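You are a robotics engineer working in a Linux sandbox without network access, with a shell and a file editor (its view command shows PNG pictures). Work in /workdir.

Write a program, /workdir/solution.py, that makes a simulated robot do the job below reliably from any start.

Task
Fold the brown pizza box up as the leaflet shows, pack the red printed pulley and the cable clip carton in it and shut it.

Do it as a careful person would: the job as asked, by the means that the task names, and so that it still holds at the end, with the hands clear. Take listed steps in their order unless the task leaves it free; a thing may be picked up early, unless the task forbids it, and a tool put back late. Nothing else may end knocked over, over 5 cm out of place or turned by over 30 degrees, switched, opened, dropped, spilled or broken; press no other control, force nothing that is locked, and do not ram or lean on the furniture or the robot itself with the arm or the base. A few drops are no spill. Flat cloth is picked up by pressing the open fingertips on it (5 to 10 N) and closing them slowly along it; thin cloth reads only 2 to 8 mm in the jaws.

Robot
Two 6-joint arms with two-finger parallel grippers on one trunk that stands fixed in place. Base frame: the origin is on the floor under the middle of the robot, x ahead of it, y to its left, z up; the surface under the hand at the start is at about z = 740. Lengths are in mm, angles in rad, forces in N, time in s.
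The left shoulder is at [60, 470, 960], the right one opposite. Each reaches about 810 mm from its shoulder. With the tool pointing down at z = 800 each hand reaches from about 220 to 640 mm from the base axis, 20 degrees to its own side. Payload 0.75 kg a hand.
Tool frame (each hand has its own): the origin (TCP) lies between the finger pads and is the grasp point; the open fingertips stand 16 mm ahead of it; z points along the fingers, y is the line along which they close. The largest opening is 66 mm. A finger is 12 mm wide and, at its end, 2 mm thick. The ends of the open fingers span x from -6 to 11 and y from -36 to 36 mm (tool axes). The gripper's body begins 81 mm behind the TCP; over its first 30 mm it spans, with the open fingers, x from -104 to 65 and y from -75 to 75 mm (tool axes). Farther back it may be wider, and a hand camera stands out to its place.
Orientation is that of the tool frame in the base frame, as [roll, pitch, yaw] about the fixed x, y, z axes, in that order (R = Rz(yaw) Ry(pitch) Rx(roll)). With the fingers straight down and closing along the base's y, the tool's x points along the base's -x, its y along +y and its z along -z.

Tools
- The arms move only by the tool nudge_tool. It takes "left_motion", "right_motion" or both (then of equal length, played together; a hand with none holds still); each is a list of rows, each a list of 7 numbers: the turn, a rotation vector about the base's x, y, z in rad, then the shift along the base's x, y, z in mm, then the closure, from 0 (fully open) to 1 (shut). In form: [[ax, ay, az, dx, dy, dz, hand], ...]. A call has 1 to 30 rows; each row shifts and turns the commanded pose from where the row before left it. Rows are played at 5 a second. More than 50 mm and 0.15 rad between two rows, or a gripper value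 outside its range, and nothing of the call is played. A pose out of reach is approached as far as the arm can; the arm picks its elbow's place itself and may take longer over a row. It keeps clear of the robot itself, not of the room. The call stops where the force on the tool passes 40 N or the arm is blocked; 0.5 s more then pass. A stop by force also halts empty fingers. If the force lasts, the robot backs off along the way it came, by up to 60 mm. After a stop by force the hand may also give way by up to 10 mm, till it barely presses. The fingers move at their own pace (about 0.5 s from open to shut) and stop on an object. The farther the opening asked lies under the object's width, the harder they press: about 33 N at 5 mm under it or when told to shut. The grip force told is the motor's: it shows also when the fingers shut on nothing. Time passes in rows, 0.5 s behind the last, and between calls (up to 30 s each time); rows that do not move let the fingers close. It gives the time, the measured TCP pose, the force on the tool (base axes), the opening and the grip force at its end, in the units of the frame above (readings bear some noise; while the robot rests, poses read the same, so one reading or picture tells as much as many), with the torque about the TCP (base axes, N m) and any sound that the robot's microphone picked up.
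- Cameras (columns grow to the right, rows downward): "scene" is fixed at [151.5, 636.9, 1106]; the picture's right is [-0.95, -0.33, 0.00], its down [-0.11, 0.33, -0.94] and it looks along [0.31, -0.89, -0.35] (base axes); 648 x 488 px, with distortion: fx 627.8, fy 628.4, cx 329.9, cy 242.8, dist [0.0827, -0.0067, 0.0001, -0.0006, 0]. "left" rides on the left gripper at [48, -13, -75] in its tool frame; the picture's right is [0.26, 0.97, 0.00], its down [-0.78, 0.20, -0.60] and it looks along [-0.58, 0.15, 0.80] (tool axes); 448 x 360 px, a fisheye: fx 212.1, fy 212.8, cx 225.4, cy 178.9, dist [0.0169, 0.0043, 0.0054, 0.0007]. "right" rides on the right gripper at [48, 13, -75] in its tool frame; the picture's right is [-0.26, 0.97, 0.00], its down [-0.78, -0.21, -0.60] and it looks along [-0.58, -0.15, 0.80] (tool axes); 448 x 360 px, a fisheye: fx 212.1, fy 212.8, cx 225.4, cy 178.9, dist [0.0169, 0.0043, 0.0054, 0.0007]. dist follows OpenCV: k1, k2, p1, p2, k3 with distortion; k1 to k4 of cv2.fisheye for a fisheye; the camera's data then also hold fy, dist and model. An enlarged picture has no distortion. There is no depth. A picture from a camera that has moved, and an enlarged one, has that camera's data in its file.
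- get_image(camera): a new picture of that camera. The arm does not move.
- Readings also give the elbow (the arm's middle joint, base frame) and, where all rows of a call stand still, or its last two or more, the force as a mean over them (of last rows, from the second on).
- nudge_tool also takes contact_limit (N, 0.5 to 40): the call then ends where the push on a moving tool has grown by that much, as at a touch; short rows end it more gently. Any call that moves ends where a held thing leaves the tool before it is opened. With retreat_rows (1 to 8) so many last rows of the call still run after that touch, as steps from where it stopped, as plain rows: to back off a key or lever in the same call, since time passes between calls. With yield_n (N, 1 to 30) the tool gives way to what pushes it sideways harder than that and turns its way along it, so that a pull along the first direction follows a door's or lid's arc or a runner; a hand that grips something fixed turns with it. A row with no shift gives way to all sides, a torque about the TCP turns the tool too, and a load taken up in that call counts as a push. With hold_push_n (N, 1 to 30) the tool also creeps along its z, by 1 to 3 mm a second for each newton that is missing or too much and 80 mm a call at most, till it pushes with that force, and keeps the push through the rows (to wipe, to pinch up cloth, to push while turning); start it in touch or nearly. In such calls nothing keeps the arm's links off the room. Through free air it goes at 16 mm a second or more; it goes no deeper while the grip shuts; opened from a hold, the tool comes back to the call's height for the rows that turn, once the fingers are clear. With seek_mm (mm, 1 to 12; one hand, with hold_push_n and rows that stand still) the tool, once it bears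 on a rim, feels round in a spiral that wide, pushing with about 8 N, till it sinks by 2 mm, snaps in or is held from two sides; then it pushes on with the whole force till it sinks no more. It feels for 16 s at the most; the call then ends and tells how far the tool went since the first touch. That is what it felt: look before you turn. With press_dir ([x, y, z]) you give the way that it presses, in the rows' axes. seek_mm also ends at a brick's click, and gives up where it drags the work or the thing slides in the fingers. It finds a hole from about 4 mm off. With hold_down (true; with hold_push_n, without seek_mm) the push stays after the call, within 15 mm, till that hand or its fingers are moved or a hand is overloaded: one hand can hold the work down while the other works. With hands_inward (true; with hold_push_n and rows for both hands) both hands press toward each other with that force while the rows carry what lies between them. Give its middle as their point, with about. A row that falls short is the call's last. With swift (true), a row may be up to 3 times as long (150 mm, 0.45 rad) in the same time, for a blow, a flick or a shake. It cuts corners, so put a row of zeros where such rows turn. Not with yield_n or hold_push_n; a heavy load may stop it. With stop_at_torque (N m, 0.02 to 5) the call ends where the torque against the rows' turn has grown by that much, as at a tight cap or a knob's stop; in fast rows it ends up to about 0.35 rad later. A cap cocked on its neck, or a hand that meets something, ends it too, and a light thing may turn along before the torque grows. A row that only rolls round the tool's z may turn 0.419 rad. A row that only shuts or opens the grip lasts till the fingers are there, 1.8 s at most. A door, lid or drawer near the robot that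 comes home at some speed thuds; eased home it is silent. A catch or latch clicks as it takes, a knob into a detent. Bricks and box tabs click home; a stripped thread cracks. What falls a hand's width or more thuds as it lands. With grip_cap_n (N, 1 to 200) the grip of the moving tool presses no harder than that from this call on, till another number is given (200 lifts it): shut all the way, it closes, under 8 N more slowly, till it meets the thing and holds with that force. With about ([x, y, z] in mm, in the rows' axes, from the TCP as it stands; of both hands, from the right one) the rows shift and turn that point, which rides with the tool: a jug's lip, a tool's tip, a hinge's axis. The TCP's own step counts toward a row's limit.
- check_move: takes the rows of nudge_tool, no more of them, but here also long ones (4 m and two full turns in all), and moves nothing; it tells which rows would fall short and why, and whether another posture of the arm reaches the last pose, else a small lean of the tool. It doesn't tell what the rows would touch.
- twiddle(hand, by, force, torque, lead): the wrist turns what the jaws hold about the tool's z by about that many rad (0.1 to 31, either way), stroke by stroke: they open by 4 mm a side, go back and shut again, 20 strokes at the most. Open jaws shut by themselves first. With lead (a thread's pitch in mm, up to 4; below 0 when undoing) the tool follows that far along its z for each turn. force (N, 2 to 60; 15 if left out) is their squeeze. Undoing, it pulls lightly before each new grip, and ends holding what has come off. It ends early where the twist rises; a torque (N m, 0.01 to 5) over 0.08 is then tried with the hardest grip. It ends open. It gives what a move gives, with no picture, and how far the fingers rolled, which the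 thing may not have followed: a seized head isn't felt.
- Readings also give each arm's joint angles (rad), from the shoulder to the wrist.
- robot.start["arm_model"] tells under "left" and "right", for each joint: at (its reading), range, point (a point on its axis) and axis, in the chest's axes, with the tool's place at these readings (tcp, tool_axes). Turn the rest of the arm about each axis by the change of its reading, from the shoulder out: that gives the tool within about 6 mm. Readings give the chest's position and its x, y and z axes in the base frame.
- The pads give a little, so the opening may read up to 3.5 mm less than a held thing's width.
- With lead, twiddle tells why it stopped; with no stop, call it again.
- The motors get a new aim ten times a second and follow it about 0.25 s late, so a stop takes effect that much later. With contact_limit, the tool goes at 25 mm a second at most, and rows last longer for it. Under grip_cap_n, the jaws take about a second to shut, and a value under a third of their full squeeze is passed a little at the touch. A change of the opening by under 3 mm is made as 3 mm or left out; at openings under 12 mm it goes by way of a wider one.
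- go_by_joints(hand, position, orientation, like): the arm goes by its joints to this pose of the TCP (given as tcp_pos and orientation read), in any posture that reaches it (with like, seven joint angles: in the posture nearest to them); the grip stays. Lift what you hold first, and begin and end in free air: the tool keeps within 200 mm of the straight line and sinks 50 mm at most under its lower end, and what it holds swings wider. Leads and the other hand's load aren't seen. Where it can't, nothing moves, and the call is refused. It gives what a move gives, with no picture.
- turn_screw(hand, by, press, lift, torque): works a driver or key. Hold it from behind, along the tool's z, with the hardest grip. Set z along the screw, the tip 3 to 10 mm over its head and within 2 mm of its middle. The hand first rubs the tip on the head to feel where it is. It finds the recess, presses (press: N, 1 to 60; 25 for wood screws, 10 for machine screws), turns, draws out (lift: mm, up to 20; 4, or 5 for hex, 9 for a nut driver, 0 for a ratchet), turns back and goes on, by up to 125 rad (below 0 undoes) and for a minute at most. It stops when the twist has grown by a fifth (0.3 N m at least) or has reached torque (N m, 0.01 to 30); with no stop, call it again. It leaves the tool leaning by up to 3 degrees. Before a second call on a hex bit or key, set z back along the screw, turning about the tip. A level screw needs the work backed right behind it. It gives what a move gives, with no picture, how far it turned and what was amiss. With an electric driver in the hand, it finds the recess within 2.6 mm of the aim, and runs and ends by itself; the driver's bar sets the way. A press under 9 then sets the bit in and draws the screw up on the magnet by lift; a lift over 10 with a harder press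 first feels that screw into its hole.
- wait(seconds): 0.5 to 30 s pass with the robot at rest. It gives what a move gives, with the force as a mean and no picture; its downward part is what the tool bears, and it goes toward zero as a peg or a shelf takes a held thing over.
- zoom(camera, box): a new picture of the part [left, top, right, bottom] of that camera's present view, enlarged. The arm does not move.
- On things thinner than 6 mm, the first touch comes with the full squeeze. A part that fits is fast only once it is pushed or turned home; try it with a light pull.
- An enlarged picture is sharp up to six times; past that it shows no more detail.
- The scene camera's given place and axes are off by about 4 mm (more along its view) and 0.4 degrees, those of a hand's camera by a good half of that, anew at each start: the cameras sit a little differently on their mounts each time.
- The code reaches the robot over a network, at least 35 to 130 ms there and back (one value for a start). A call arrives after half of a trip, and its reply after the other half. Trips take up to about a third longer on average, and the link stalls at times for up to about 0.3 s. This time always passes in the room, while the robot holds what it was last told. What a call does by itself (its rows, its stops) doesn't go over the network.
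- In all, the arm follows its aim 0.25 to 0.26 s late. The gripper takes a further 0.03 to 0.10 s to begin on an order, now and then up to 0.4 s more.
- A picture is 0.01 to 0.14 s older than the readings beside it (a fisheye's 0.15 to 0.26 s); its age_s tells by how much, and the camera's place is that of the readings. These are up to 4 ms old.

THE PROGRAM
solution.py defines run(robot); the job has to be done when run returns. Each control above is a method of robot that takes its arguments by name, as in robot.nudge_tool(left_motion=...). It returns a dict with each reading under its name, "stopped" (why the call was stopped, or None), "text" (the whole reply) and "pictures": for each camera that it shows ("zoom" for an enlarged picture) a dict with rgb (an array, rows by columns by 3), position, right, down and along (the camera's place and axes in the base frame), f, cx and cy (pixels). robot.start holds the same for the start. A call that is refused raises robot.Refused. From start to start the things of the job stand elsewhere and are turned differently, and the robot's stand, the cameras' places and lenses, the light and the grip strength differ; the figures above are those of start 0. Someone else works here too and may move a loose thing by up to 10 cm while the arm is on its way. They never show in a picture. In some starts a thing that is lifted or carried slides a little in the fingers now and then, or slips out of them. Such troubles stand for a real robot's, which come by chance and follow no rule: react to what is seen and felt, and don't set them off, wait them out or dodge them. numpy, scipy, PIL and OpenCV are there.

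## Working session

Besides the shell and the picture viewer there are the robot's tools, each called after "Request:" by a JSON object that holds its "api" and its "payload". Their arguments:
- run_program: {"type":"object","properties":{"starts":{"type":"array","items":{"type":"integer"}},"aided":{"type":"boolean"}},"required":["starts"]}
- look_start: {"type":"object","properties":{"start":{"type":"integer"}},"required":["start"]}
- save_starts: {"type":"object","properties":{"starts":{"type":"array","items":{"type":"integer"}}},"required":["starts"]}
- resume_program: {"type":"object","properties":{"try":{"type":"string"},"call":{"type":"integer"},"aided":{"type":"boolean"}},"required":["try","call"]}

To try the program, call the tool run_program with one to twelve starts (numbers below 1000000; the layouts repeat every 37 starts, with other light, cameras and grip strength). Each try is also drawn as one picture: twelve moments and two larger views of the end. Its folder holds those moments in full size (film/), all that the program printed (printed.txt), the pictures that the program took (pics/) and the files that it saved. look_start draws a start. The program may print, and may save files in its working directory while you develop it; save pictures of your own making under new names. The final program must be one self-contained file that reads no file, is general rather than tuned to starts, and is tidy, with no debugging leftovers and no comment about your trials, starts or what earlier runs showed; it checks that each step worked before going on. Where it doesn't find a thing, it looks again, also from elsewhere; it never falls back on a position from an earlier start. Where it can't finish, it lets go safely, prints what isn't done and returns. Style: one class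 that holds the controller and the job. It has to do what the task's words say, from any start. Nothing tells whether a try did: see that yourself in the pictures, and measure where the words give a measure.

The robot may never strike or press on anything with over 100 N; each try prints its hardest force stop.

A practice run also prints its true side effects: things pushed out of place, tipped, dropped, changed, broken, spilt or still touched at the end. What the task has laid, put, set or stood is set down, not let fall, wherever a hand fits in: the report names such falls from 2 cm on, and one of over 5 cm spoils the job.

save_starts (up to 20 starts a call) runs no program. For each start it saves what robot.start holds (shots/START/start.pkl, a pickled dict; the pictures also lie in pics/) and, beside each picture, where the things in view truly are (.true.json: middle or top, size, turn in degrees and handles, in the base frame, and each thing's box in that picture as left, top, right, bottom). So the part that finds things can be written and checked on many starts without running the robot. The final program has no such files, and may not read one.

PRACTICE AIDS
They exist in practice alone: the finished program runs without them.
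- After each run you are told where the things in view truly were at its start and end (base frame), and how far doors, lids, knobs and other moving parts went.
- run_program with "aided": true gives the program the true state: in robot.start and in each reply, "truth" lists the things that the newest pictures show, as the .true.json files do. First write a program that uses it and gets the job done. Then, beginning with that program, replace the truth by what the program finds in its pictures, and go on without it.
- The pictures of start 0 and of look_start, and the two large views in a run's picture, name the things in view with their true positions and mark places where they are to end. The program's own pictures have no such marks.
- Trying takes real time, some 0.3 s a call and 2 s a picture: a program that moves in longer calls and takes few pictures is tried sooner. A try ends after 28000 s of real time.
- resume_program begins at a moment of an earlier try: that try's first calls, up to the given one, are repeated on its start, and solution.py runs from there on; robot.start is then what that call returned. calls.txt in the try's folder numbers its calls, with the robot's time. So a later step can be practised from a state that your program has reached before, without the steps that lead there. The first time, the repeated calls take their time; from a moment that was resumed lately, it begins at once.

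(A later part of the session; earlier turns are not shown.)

```bash
cd /workdir; ./lp 054
```

```text
054_start10
#267 515s L tip[-0.1 80 61.1] lag[-0.1 -0 -0.9] F[0.1 0.4 1.6] w0
#268 516s L tip[0.6 79.9 52.5] lag[0.6 -0 0.4] F[-2.8 1.6 7.7] w0
#269 517s L tip[0.6 80 52.4] lag[-0.1 0.1 -0.1] F[3.7 -3.6 6.5] w0
#270 519s R tip[-4.7 -169.8 99.2] lag[-4.6 3.3 1.4] F[-3.5 -1.6 1.5] w0
#271 521s R tip[-3.3 -38.6 115.2] lag[-3.3 3.2 -1.5] F[-2.7 -4.5 2.2] w0
#272 522s R tip[-1.7 -19.3 93.2] lag[-1.7 1.7 -2.9] F[-4.5 -3.7 3.1] w0
#273 pic left box[375 62 743] 0 t1 nBE=93.6 fBE=93.0 BW=90.6 LID=60.7 nW=102.4 fW=102.3 FL=51.2
== mark pushed call 273
#274 525s L tip[-1.2 53.1 151.6] lag[-1.1 0.2 -2.5] F[-3.3 3.2 -0.2] w47
#275 pic left b[375 66] 0 nBE=93.5 BW=90.6 LID=58.9 nW=102.4 FL=51.2
#276 527s L tip[2 65.9 109.2] lag[2 1.5 -2] F[4.6 -4.5 -0.3] w47
#277 pic left b[375 66] 0 nBE=93.5 BW=90.6 LID=65.2 nW=102.4 FL=51.5
#278 529s R tip[4 -110.2 47.5] lag[3.8 -2.2 1.5] F[-2.8 -2.8 1.4] w0
#279 pic left b[375 66] 0 nBE=93.5 BW=90.6 LID=65.2 nW=102.4 FL=51.6
#280 530s R tip[-0 -87.7 45.2] lag[-0.1 0.3 -0.8] F[-3.3 -2.7 1.8] w0
#281 pic left b[375 66] 0 nBE=93.5 BW=90.6 LID=65.1 nW=102.4 FL=51.6
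== mark backstop call 281
#282 531s L tip[-0.9 63 105.1] lag[-0.9 -0 0.8] F[5.4 -1.6 -1.1] w44 R tip[-0.4 -87.2 44.4] lag[-0.4 0.9 -1.6] F[-3.1 -3.7 0.9] w0
#283 pic left b[374 64] 0 nBE=93.5 BW=90.6 LID=66.7 nW=102.4 FL=68.1
#284 532s L tip[-2.8 59.4 99.2] lag[-2.8 -1.7 0.1] F[5.3 0.2 -1.1] w40 R tip[-0.8 -86.5 45] lag[-0.8 1.6 -1] F[-2.3 -5.8 1.4] w0
#285 pic left b[372 65] 1 nBE=93.5 BW=90.5 LID=67.7 nW=102.4 FL=93.1
#286 534s L tip[-4.8 55.2 95.4] lag[-4.7 -3.5 0.6] F[0.6 3.4 2.9] w36 R tip[-1.4 -85.4 45.2] lag[-1.3 2.7 -0.8] F[-3.1 -7 2.2] w0
#287 pic left b[371 66] 1 nBE=93.5 BW=90.6 LID=69.3 nW=102.4 FL=120.2
#288 535s L tip[-9.6 50.1 89.7] lag[-9.3 -6.8 0.6] F[0.3 2.8 2.9] w32 R tip[-6.3 -81 45.7] lag[-6.1 7 -0.3] F[-1.7 -6 1.7] w0
#289 pic left b[367 70] 1 nBE=93.4 BW=90.5 LID=66.6 nW=102.4 fW=102.2 FL=135.6
#290 536s L tip[-10.6 50.9 78.7] lag[-10.3 -8.9 2.3] F[0.9 2.4 2.2] w32 R tip[-7 -80.4 45.9] lag[-6.8 7.6 -0.1] F[-1.8 -6.5 1.7] w0
#291 pic left b[367 71] 0 nBE=93.4 BW=90.6 LID=71.1 nW=102.4 fW=102.2 FL=138.4
#292 536s L tip[-11.2 51.6 70.5] lag[-10.9 -10 3.1] F[0.5 2.5 2.8] w32 R tip[-7.4 -79.9 45.9] lag[-7.2 8.1 -0.1] F[-1.7 -4.8 1.6] w0
#293 pic left b[366 71] 0 nBE=93.4 BW=90.6 LID=74.6 nW=102.4 fW=102.2 FL=139.1
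== mark tucked call 293
#294 539s L tip[0.3 54.8 94.9] lag[0.1 -11.5 16.1] F[-3.2 3.3 12.9] w38 R tip[-1.1 -84.5 45.3] lag[-1 3.5 -0.7] F[-0.9 -1.1 1.8] w0
#295 pic left box[376 77 747] 0 t4 nBE=89.2 BW=85.7 LID=77.0 nW=102.3 FL=131.3
#296 541s L tip[-1.1 72.2 53.4] lag[-1.1 3.1 -2.6] F[-0.1 1.1 2.7] w30!! stopped in row 5 (left hand): the held thing left the tool; the commanded pose is now the measured o
Traceback (most recent call last):
 File "solution.py", line 794, in run
 try: experiment(j,P)
 ~~~~~~~~~~^^^^^
 File "solution.py", line 853, in experiment
 j.move({'left':[j.aim((0,54,56),attitude(0,0,0),30,-1,stride=5,push=(0,0,-5))]}); j.picture('left')
 ~~~~~~^^^^^^^^^^^^^^^^^^^^^^^^^^^^^^^^^^^^^^^^^^^^^^^^^^^^^^^^^^^^^^^^^^^^^^^^^^
 File "solution.py", line 279, in move
 raise Trouble(self.reading["stopped"] or "a hand fell short of its way")
<run_path>.Trouble: stopped in row 5 (left hand): the held thing left the tool; the commanded pose is now the measured one
09:02:19
```

```bash
cd /workdir; ls dev; wc -l dev/p*.py
```

```text
an1.py
an2.py
an3.py
base0.py
col.py
e1.py
e10.py
e11.py
e12.py
e13.py
e14.py
e15.py
e16.py
e17.py
e18.py
e19.py
e2.py
e20.py
e21.py
e22.py
e23.py
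e24.py
e25.py
e26.py
e27.py
e3.py
e4.py
e5.py
e6.py
e7.py
e8.py
e9.py
harness.py
kin0.py
ld.py
mk.py
p1_head.py
p2_motion.py
p3_vision.py
p4_job.py
t1.py
t2.py
t3.py
t4.py
t5.py
t6.py
vis0.py
  152 dev/p1_head.py
  166 dev/p2_motion.py
  199 dev/p3_vision.py
  225 dev/p4_job.py
  742 total
```

```bash
cd /workdir/dev; cat p1_head.py p2_motion.py
```

```text
"""Fold the pizza box as its leaflet shows, pack the pulley and the carton, and shut it.

Lengths are in mm, forces in N. The box frame has its origin under the middle of the box's floor,
X toward the far side wall and Y toward the front wall.
"""
from types import SimpleNamespace

import cv2
import numpy as np
from scipy.spatial.transform import Rotation

HANDS = ("left", "right")
OTHER = {"left": "right", "right": "left"}
TABLE = 740.0
CARD = 2.6
EX, EY, EZ = np.eye(3)

# The arms: joints in use, their dead band from friction (rad) and their stiffness (N mm / rad).
JOINTS = [0, 1, 3, 4, 5, 6]
DEAD_BAND = np.array([3.0, 11.5, 7.0, 3.0, 4.0, 2.0]) * 1e-3
STIFFNESS = np.array([65.0, 240.0, 380.0, 50.0, 120.0, 40.0]) * 1e3
SPAN = 66.0
TIP = np.array([4.0, 0.0, 16.0])
HOLD, SHOVE = 23.0, 15.0


def mirrored(half):
    return half + [(-x, y) for x, y in reversed(half)]


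# The blank lying flat: panel -> parent, a point of its crease, the axis that folds it up, its outline.
PANELS = {
    "floor": (None, (0, 0), EZ, mirrored([(81.5, -86.6), (81.5, 86.6)])),
    "front": ("floor", (0, 86.6), EX, mirrored([(81.5, 86.6), (81.5, 135.6)])),
    "rim": ("front", (0, 135.6), EX, mirrored([(78.7, 135.6), (78.7, 142.5)])),
    "inner": ("rim", (0, 142.5), EX, mirrored([(78.7, 142.5), (75.5, 189.1), (61.5, 189.1), (60, 192),
                                               (28.5, 192), (27, 189.1)])),
    "back": ("floor", (0, -86.6), -EX, mirrored([(81.5, -135.7), (81.5, -86.6)])),
    "lid": ("back", (0, -135.7), -EX, mirrored([(77.4, -298.7), (77.4, -135.7)])),
    "flap": ("lid", (0, -298.7), -EX, mirrored([(60.5, -339), (72, -298.7)])),
}
SIDES = {"near": -1, "far": 1}
for _side, _sign in SIDES.items():
    for _part, _parent, _crease, _axis, _outline in (
        ("wall", "floor", (81.5, 0), -_sign * EY, [(81.5, -83.3), (130.5, -83.3), (130.5, 83.3), (81.5, 83.3)]),
        ("front ear", _side + " wall", (0, 83.3), EX,
         [(84.5, 83.3), (128.5, 83.3), (128.5, 122.3), (118, 142.6), (84.5, 142.6)]),
        ("back ear", _side + " wall", (0, -83.3), -EX,
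         [(84.5, -140.3), (118.5, -140.3), (128.5, -120.5), (128.5, -83.3), (84.5, -83.3)]),
        ("wing", "lid", (77.4, 0), -_sign * EY,
         [(77.4, -290.9), (118, -276.4), (118, -187.4), (110, -171), (100, -156), (89, -146.5), (77.4, -141.8)]),
    ):
        PANELS[f"{_side} {_part}"] = (_parent, (_sign * _crease[0], _crease[1]), _axis,
                                      [(_sign * x, y) for x, y in _outline][::_sign])

# The estimate: the box's x, y and yaw, each crease's angle, and for each hand the offsets of its joints
# and of its camera on the mount. The last six numbers take up the play of the arm in a single picture.
CREASE = {name: 2 + index for index, name in enumerate(PANELS) if index}
OFFSETS = {"left": slice(17, 23), "right": slice(29, 35)}
MOUNT = {"left": slice(23, 29), "right": slice(35, 41)}
PLAY = slice(41, 47)


class Trouble(Exception):
    """A step that can't be finished."""


def unit(v):
    v = np.asarray(v, float)
    return v / np.linalg.norm(v)


def spin(vector):
    return cv2.Rodrigues(np.asarray(vector, float))[0]


def turn(axis, degrees):
    return spin(np.asarray(axis, float) * np.radians(degrees))


def rotvec(matrix):
    return Rotation.from_matrix(matrix).as_rotvec()


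def frame(rotation=np.eye(3), position=(0, 0, 0)):
    pose = np.eye(4)
    pose[:3, :3], pose[:3, 3] = rotation, position
    return pose


def carry(pose, points):
    return np.asarray(points, float) @ pose[:3, :3].T + pose[:3, 3]


def nudged(pose, twist):
    return frame(spin(twist[3:]) @ pose[:3, :3], pose[:3, 3] + twist[:3])


def raised(waypoint, height):
    return SimpleNamespace(**{**vars(waypoint), "pose": nudged(waypoint.pose, np.r_[height * EZ, 0, 0, 0])})


def twist_between(a, b):
    return np.r_[b[:3, 3] - a[:3, 3], rotvec(b[:3, :3] @ a[:3, :3].T)]


def attitude(yaw, lean_x=0.0, lean_y=0.0):
    """Fingers down, closing along Y turned by yaw, the wrist leaning toward +X and +Y (degrees)."""
    return turn(EX, -lean_y) @ turn(EY, lean_x) @ turn(EZ, yaw) @ np.diag([-1.0, 1.0, -1.0])


def project(lens, points):
    """Pixels of points given in the axes of a fisheye camera."""
    radius = np.hypot(points[..., 0], points[..., 1]) + 1e-9
    angle = np.arctan2(radius, points[..., 2])
    bent = angle * np.polyval([*lens["dist"][3::-1], 1], angle ** 2) / radius
    return points[..., :2] * bent[..., None] * (lens["f"], lens["fy"]) + (lens["cx"], lens["cy"])


def sample(image, pixels):
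    pixels = np.clip(pixels, -9, 2000).astype(np.float32)
    return cv2.remap(image, pixels[..., 0], pixels[..., 1], cv2.INTER_LINEAR)


def strongest_step(image, usable, pixels, normals, reach, least, most=np.inf):
    """Along each normal, how far off the image drops most steeply, and whether that is a clear edge."""
    offsets = np.arange(-reach - 2, reach + 2.01, 0.5)
    line = pixels[:, None] + normals[:, None] * offsets[:, None]
    values, valid = sample(image, line), sample(usable, line) > 0.99
    drop = (values[:, :-6] - values[:, 6:]) * (valid[:, :-6] & valid[:, 3:-3] & valid[:, 6:])
    drop[drop > most] = 0
    nearness = 1 - 0.3 * (offsets[4:-4] / reach) ** 2
    best, row = (drop[:, 1:-1] * nearness).argmax(1) + 1, np.arange(len(pixels))
    before, peak, after = drop[row, best - 1], drop[row, best], drop[row, best + 1]
    fine = np.clip(0.25 * (before - after) / np.minimum(before - 2 * peak + after, -1e-6), -0.5, 0.5)
    return offsets[best + 3] + fine, (peak > least) & (before > 0) & (after > 0)


def along_outline(outline, step):
    """Points along a counter-clockwise outline, with their tangents and outward normals."""
    outline, found = np.array(outline, float), []
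    for a, b in zip(outline, np.roll(outline, -1, 0)):
        length = np.linalg.norm(b - a)
        if length > 8:
            count, (tx, ty) = max(1, int(length / step)), (b - a) / length
            for share in (np.arange(count) + 0.5) / count:
                found.append([[*(a + (b - a) * share), CARD / 2], [tx, ty, 0], [ty, -tx, 0]])
    return np.array(found).reshape(-1, 3, 3)


EDGES = {name: along_outline(panel[3], 6) for name, panel in PANELS.items()}


class Job:
    def __init__(self, robot):
        self.robot = robot
        self.reading = robot.start
        self.arms = {hand: self.make_arm(hand) for hand in HANDS}
        self.start_estimate()
        for hand, arm in self.arms.items():
            arm.goal = self.pose(hand)

    # ------------------------------------------------------------------ the arms

    def make_arm(self, hand):
        model, chest = self.reading["arm_model"][hand], np.array(self.reading["chest position"])
        axes = np.array(model["axis"])[JOINTS]
        home = np.array(model["at"])[JOINTS]
        tool = Rotation.from_matrix(np.array(model["tool_axes"]).T).as_matrix()
        return SimpleNamespace(
            home=home, limits=np.array(model["range"])[JOINTS], points=np.array(model["point"])[JOINTS] + chest,
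            axes=axes / np.linalg.norm(axes, axis=1)[:, None], tool=frame(tool, np.array(model["tcp"]) + chest),
            joints=home, command=self.read_pose(hand), goal=None, heading=np.zeros(6), bias=np.zeros(6),
            push=np.zeros(3), width=SPAN)

    def read_pose(self, hand):
        rotation = Rotation.from_euler("xyz", self.reading[hand + "_orientation"]).as_matrix()
        return frame(rotation, self.reading[hand + "_tcp_pos"])

    def read_joints(self, hand):
        return np.array(self.reading[hand + "_joint angles"])[JOINTS]

    def force(self, hand):
        return np.array(self.reading[hand + "_force"])

    def forward(self, hand, joints):
        """The tool's pose and Jacobian at these joint angles."""
        arm, pose, axes, points = self.arms[hand], np.eye(4), [], []
        for axis, point, angle in zip(arm.axes, arm.points, joints - arm.home):
            axes.append(pose[:3, :3] @ axis)
            points.append(carry(pose, point))
            rotation = spin(axis * angle)
            pose = pose @ frame(rotation, point - rotation @ point)
        pose, axes = pose @ arm.tool, np.array(axes)
        return pose, np.vstack([np.cross(axes, pose[:3, 3] - points).T, axes.T])

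    def inverse(self, hand, pose, joints):
        """Joint angles for a pose, sought from the given ones; their Jacobian; what is missing in mm."""
        scale = np.array([1, 1, 1, 200, 200, 200.0])
        for _ in range(30):
            now, jacobian = self.forward(hand, joints)
            error = twist_between(now, pose) * scale
            if np.abs(error).max() < 0.02:
                break
            weighted = jacobian * scale[:, None]
            step = np.linalg.solve(weighted.T @ weighted + 9 * np.eye(6), weighted.T @ error)
            joints = joints + step * min(1, 0.3 / np.abs(step).max())
        return joints, jacobian, np.abs(error).max()

    def pose(self, hand):
        """Where the tool truly is, by its reading and the offsets found for its joints."""
        jacobian = self.forward(hand, self.read_joints(hand))[1]
        return nudged(self.read_pose(hand), jacobian @ self.joint_offsets(hand))

    def tip(self, hand, finger=0):
        """A fingertip (finger -1 or 1), or the point between both, in the box frame."""
        point = TIP + EY * finger * self.reading[hand + "_gripper_width"] / 2
        return carry(np.linalg.inv(self.box_frame()) @ self.pose(hand), point)

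    def aim(self, point, rotation, width=0.0, finger=0, stride=45.0, push=(0, 0, 0), base=None):
        """A waypoint that brings a fingertip to a point of the box frame, pushing with a force."""
        base = self.box_frame() if base is None else base
        position = np.asarray(point, float) - rotation @ (TIP + EY * finger * width / 2)
        return SimpleNamespace(pose=base @ frame(rotation, position), width=width, stride=stride,
                               push=base[:3, :3] @ np.asarray(push, float))

    def shifted(self, hand, shift=(0, 0, 0), width=None, stride=45.0, push=(0, 0, 0)):
        """A waypoint at the hand's present goal, shifted along the box frame's axes."""
        arm, axes = self.arms[hand], self.box_frame()[:3, :3]
        return SimpleNamespace(pose=nudged(arm.goal, np.r_[axes @ shift, 0, 0, 0]), stride=stride,
                               width=arm.width if width is None else width, push=axes @ np.asarray(push, float))

    def command_for(self, hand, jacobian):
        """The command that brings the tool to its goal: it leads each joint by its friction, its sag and the push."""
        arm = self.arms[hand]
        lead = arm.bias + DEAD_BAND * arm.heading - self.joint_offsets(hand) + jacobian[:3].T @ arm.push / STIFFNESS
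        return self.forward(hand, arm.joints + lead)[0] @ np.linalg.inv(self.forward(hand, arm.joints)[0]) @ arm.goal

    def rows_for(self, hand, waypoints):
        """The rows that take a hand through the waypoints."""
        arm, rows = self.arms[hand], []
        for point in waypoints:
            start, start_push, way = arm.goal, arm.push, twist_between(arm.goal, point.pose)
            count = int(max(1, np.ceil(np.linalg.norm(way[:3]) / point.stride - 0.01),
                            np.ceil(np.linalg.norm(way[3:]) / 0.13)))
            for share in np.arange(1, count + 1) / count:
                pose = nudged(start, way * share)
                joints, jacobian, missing = self.inverse(hand, pose, arm.joints)
                if missing > 3 or (joints < arm.limits[:, 0]).any() or (joints > arm.limits[:, 1]).any():
                    raise Trouble(f"the {hand} hand can't reach {pose[:3, 3].round()}")
                arm.heading = np.clip(arm.heading + (joints - arm.joints) / 0.0015, -1, 1)
                arm.joints, arm.goal, arm.push = joints, pose, start_push + (point.push - start_push) * share
                command = self.command_for(hand, jacobian)
                step = twist_between(arm.command, command)
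                parts = int(max(1, np.ceil(np.linalg.norm(step[:3]) / 49.5), np.ceil(np.linalg.norm(step[3:]) / 0.148)))
                rows += [[*(step[3:] / parts), *(step[:3] / parts), 1 - point.width / SPAN]] * parts
                arm.command = command
            arm.width = point.width
        return [[float(value) for value in row] for row in rows]

    def move(self, tracks, free=False, **options):
        """Play waypoints (hand -> list) together."""
        saved = {hand: dict(vars(self.arms[hand])) for hand in tracks}
        try:
            rows = {hand: self.rows_for(hand, waypoints) for hand, waypoints in tracks.items()}
        except Trouble:
            for hand in tracks:
                vars(self.arms[hand]).update(saved[hand])
            raise
        count = max(map(len, rows.values()))
        for hand, listed in rows.items():
            listed += [[0.0] * 6 + listed[-1][6:]] * (count - len(listed))
        for first in range(0, count, 30):
            motion = {hand + "_motion": listed[first:first + 30] for hand, listed in rows.items()}
            self.reading = self.robot.nudge_tool(**motion, **options)
            if self.reading["stopped"] or "short by" in self.reading["text"]:
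                for hand in HANDS if self.reading["stopped"] else tracks:
                    self.start_afresh(hand)
                raise Trouble(self.reading["stopped"] or "a hand fell short of its way")
        for hand in tracks if free else ():
            if np.linalg.norm(self.force(hand)) < 10:
                self.learn_sag(hand)

    def start_afresh(self, hand):
        """After a stop the robot's command is the measured pose."""
        arm = self.arms[hand]
        arm.command, arm.goal, arm.joints = self.read_pose(hand), self.pose(hand), self.read_joints(hand)
        arm.heading, arm.push = np.zeros(6), np.zeros(3)

    def take_stock(self, hand):
        """Count the way on from where the tool is, whatever the robot's command has become."""
        arm = self.arms[hand]
        arm.goal, arm.joints = self.pose(hand), self.read_joints(hand)
        arm.command = self.command_for(hand, self.forward(hand, arm.joints)[1])

    def learn_sag(self, hand):
        arm = self.arms[hand]
        jacobian = self.forward(hand, arm.joints)[1] * np.array([1, 1, 1, 200, 200, 200.0])[:, None]
        error = twist_between(self.pose(hand), arm.goal) * [1, 1, 1, 200, 200, 200]
        arm.bias = arm.bias + 0.7 * np.linalg.solve(jacobian.T @ jacobian + 900 * np.eye(6), jacobian.T @ error)

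    def lag(self, hand):
        """How far the tool is from its goal, along the box frame's axes."""
        return self.box_frame()[:3, :3].T @ (self.pose(hand)[:3, 3] - self.arms[hand].goal[:3, 3])

    def touch_down(self, hand, height, push, finger=0):
        """Lower a fingertip onto a surface at about this height of the box frame and keep pushing on it."""
        arm, before, feel = self.arms[hand], self.force(hand)[2], (0, 0, -4)
        slope = np.abs(arm.goal[2, 0]) * 5
        gap = self.tip(hand, finger)[2] - self.lag(hand)[2] - height - slope
        self.move({hand: [self.shifted(hand, (0, 0, -gap), stride=12), self.shifted(hand, (0, 0, -gap), push=feel)]})
        for _ in range(6):
            if self.force(hand)[2] - before > 5:
                arm.goal, arm.joints, arm.heading = self.pose(hand), self.read_joints(hand), np.zeros(6)
                self.move({hand: [self.shifted(hand, push=-push * EZ)] * 4})
                return self.tip(hand, finger)[2]
            self.move({hand: [self.shifted(hand, (0, 0, -2), push=feel)]})
        raise Trouble(f"the {hand} hand finds nothing to bear on")
```

```bash
cd /workdir/dev; cat p3_vision.py
```

```text
    # ------------------------------------------------------------------ seeing

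    def start_estimate(self):
        self.state = np.zeros(47)
        hand = [0.006, 0.008, 0.008, 0.025, 0.025, 0.06] + [2.5] * 3 + [0.004] * 3
        self.spread = np.diag(np.array([1, 1, 1] + [0.05] * 14 + hand + hand + [1] * 6, float) ** 2)

    def joint_offsets(self, hand):
        return self.state[OFFSETS[hand]]

    def box_frame(self, state=None):
        x, y, yaw = (self.state if state is None else state)[:3]
        return frame(turn(EZ, yaw), (x, y, TABLE))

    def angle(self, panel):
        return self.state[CREASE[panel]]

    def loosen(self, indices, sigmas):
        """Admit that these numbers of the estimate may have changed."""
        indices = np.arange(len(self.state))[indices]
        self.spread[indices, indices] += np.square(sigmas)

    def expect(self, angles, sigma):
        """Take creases to stand at about these angles from now on."""
        for panel, angle in angles.items():
            index = CREASE[panel]
            self.spread[index], self.spread[:, index] = 0, 0
            self.state[index], self.spread[index, index] = angle, sigma ** 2

    def folded(self, state=None, **angles):
        """For each panel, the transform from the flat blank to its place in the box frame."""
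        state, poses = self.state if state is None else state, {"floor": np.eye(4)}
        for name, index in CREASE.items():
            parent, crease, axis, _ = PANELS[name]
            rotation, point = turn(axis, angles.get(name, state[index])), np.array([*crease, CARD / 2])
            poses[name] = poses[parent] @ frame(rotation, point - rotation @ point)
        return poses

    def picture(self, hand):
        """A picture of a hand's camera, with what the fits need of it."""
        shot = self.robot.get_image(camera=hand)["pictures"][hand]
        return self.prepared(hand, shot)

    def prepared(self, hand, shot):
        rgb = shot["rgb"].astype(np.float32) + 4
        bright = rgb.max(2)
        dark = (cv2.GaussianBlur(bright, (0, 0), 1) < 0.36 * np.percentile(bright, 80)).astype(np.uint8)
        dark = cv2.dilate(cv2.morphologyEx(dark, cv2.MORPH_OPEN, np.ones((5, 5))), np.ones((5, 5)))
        axes = Rotation.from_matrix(np.column_stack([shot["right"], shot["down"], shot["along"]])).as_matrix()
        tool = self.read_pose(hand)
        return SimpleNamespace(
            hand=hand, lens=shot, rgb=rgb, tool=tool, mount=np.linalg.inv(tool) @ frame(axes, shot["position"]),
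            jacobian=self.forward(hand, self.read_joints(hand))[1], width=self.reading[hand + "_gripper_width"],
            brown=cv2.GaussianBlur(np.log(rgb[..., 0] / rgb[..., 2]), (0, 0), 0.8),
            light=cv2.GaussianBlur(np.log(rgb.mean(2)), (0, 0), 0.6), usable=(1 - dark).astype(np.float32))

    def camera(self, view, state=None):
        """The camera's true pose in the base frame."""
        state = self.state if state is None else state
        tool = nudged(view.tool, view.jacobian @ state[OFFSETS[view.hand]] + state[PLAY])
        return tool @ nudged(view.mount, state[MOUNT[view.hand]])

    def box_to_camera(self, view, state=None):
        return np.linalg.inv(self.camera(view, state)) @ self.box_frame(state)

    def in_camera(self, view, names, points, state):
        """Points of the flat blank, each on its named panel, in the camera's axes."""
        to_camera, placed = self.box_to_camera(view, state), np.empty_like(points)
        for name, pose in self.folded(state).items():
            placed[names == name] = carry(to_camera @ pose, points[names == name])
        return placed

    def box_mask(self, view, state=None):
        """Where the box shows in the picture, by the estimate."""
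        to_camera, mask = self.box_to_camera(view, state), np.zeros(view.brown.shape, np.uint8)
        for name, pose in self.folded(state).items():
            corners = np.array(PANELS[name][3], float)
            ring = np.concatenate([np.linspace(a, b, 8, endpoint=False) for a, b in zip(corners, np.roll(corners, -1, 0))])
            for height in (0, CARD):
                pixels = project(view.lens, carry(to_camera @ pose, np.c_[ring, np.full(len(ring), height)]))
                cv2.fillPoly(mask, [np.round(pixels * 8).astype(np.int32)], 1, shift=3)
        return mask.astype(np.float32)

    def silhouette(self, view, state):
        """Points of the box's outline against its background: panel, point of the blank, pixel, normal."""
        names = np.concatenate([[name] * len(edges) for name, edges in EDGES.items()])
        points, tangents, outward = np.concatenate(list(EDGES.values())).transpose(1, 0, 2)

        def pixels_of(places):
            return project(view.lens, self.in_camera(view, names, places, state))

        pixels = pixels_of(points)
        normals = (pixels_of(points + tangents) - pixels)[:, ::-1] * (1, -1)
        long_enough = np.linalg.norm(normals, axis=1) > 0.15
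        normals /= np.linalg.norm(normals, axis=1)[:, None] + 1e-9
        mask = self.box_mask(view, state)
        normals *= np.where(sample(mask, (pixels + 5 * normals)[None])[0]
                            > sample(mask, (pixels - 5 * normals)[None])[0], -1, 1)[:, None]
        outer_face = np.sign(((pixels_of(points + EZ) - pixels) * normals).sum(1))
        points = points + np.outer(outer_face, EZ) * CARD / 2
        pixels = pixels_of(points)
        across = pixels[:, None] + normals[:, None] * np.array([-3, 2, 4])[:, None]
        inside, beside, beyond = sample(mask, across).T
        keep = (inside > 0.5) & (beside < 0.1) & (beyond < 0.1) & long_enough & (sample(view.usable, across).min(1) > 0.99)
        return names[keep], points[keep], pixels[keep], normals[keep]

    def fit(self, view, reaches, measure):
        """Refine the estimate on edges that measure(state, reach) finds; returns the share that fits."""
        self.spread[PLAY], self.spread[:, PLAY], self.state[PLAY] = 0, 0, 0
        self.loosen(PLAY, [0.5] * 3 + [0.003] * 3)
        prior, state, knowledge = self.state, self.state.copy(), np.linalg.inv(self.spread)
        steps = np.r_[[0.05] * 17, [1e-4] * 6 + [0.05] * 3 + [1e-4] * 3 + [1e-4] * 6 + [0.05] * 3 + [1e-4] * 3,
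                      [0.05] * 3 + [1e-4] * 3]
        active = np.r_[:17, OFFSETS[view.hand], MOUNT[view.hand], PLAY]
        for reach in reaches:
            residuals, expected = measure(state, reach)
            misfit = residuals(state)
            if len(misfit) < 12:
                return 0.0
            slopes = np.zeros((len(misfit), len(state)))
            for index in active:
                slopes[:, index] = (residuals(state + np.eye(len(state))[index] * steps[index]) - misfit) / steps[index]
            change = np.zeros(len(state))
            for _ in range(5):
                weights = 1 / (1 + ((misfit + slopes @ change) / (reach / 5)) ** 2) / max(1.0, reach / 4) ** 2
                normal = knowledge + slopes.T @ (slopes * weights[:, None])
                change = -np.linalg.solve(normal, slopes.T @ (weights * misfit) + knowledge @ (state - prior))
            state = state + change
        share = np.sum(np.abs(residuals(state)) < 1.2) / expected
        if share > 0.45:
            self.state, self.spread = state, np.linalg.inv(normal)
        return share

    def fit_box(self, view, reach=12):
        def measure(state, reach):
            names, points, pixels, normals = self.silhouette(view, state)
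            if not len(names):
                return lambda _: np.zeros(0), 1
            offsets, clear = strongest_step(view.brown, view.usable, pixels, normals, reach, 0.09, 1.0)
            edges = pixels + normals * offsets[:, None]
            return (lambda trial: ((project(view.lens, self.in_camera(view, names, points, trial)) - edges)
                                   * normals).sum(1)[clear]), len(names)

        self.loosen(OFFSETS[view.hand], [0.001, 0.0015, 0.0015, 0.004, 0.004, 0.006])
        return self.fit(view, [r for r in (28, 20, 12, 8, 5, 3) if r <= reach], measure)

    def fit_fingers(self, view):
        """Find the camera's place on its mount from the outline of the open fingers."""
        back, lines = np.arange(2, 34, 2.0), []
        for sign in (-1, 1):
            half, middle = view.width / 2, (4, sign * (view.width / 2 + 4), -4)
            for x, y, z in ((9 + 0.21 * back, half + 1.2 + 0.46 * back, 16 - back),
                            (-1 - 0.385 * back, half + 0.083 * back, 16 - back),
                            (np.arange(1.0, 8), np.full(7, half), np.full(7, 16))):
                line = np.c_[x, sign * y, z]
                lines.append(np.stack([line, line + (line[1] - line[0]), np.tile(middle, (len(line), 1))]))
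        lines = np.concatenate(lines, 1)

        def pixels_of(points, state):
            return project(view.lens, carry(np.linalg.inv(nudged(view.mount, state[MOUNT[view.hand]])), points))

        def measure(state, reach):
            pixels, ahead, inside = pixels_of(lines, state)
            normals = (ahead - pixels)[:, ::-1] * (1, -1)
            normals *= (np.sign(((pixels - inside) * normals).sum(1)) / np.linalg.norm(normals, axis=1))[:, None]
            level = cv2.GaussianBlur(view.rgb.mean(2), (0, 0), 0.6) / np.percentile(view.rgb.mean(2), 80)
            offsets, clear = strongest_step(-level, np.ones_like(level), pixels, normals, reach, 0.15)
            edges = pixels + normals * offsets[:, None]
            return (lambda trial: ((pixels_of(lines[0], trial) - edges) * normals).sum(1)[clear]), len(pixels)

        return self.fit(view, (12, 8, 5, 3), measure)

    def from_above(self, view, image, height, low, high, cell):
        """An image laid out on a level plane: rows run along the base's x, columns along its y."""
        x, y = np.meshgrid(np.arange(low[0], high[0], cell), np.arange(low[1], high[1], cell), indexing="ij")
        plane = np.stack([x, y, np.full(x.shape, TABLE + height)], -1)
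        return sample(image, project(view.lens, carry(np.linalg.inv(self.camera(view)), plane)))

    def find_blank(self, view):
        """Search the table for the flat blank, then fit it; returns the share of its outline that fits."""
        low, high, cell, half = np.array([-250, -750]), np.array([1000, 850]), 5, 76
        brown = self.from_above(view, view.brown, CARD, low, high, cell)
        seen = self.from_above(view, view.usable, CARD, low, high, cell) > 0.99
        table, card = np.percentile(brown[90:180, 90:220][seen[90:180, 90:220]], [20, 85])
        evidence = ((np.clip((brown - table) / (card - table), 0, 1) - 0.5) * seen * (brown < 2 * card - table))
        best = -np.inf
        for yaw in range(-180, 180, 4):
            shape = np.zeros((2 * half + 1, 2 * half + 1), np.uint8)
            for panel in PANELS.values():
                corners = np.array(panel[3]) @ turn(EZ, yaw)[:2, :2].T / cell + half
                cv2.fillPoly(shape, [np.round(corners[:, ::-1]).astype(np.int32)], 1)
            template = 2.0 * shape - cv2.dilate(shape, np.ones((11, 11)))
            scores = cv2.matchTemplate(evidence.astype(np.float32), template.astype(np.float32), cv2.TM_CCORR)
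            if scores.max() > best:
                best = scores.max()
                self.state[:3] = [*(low + (np.array(np.unravel_index(scores.argmax(), scores.shape)) + half) * cell), yaw]
        self.loosen(slice(0, 3), [40, 40, 10])
        return self.fit_box(view, 20)
```

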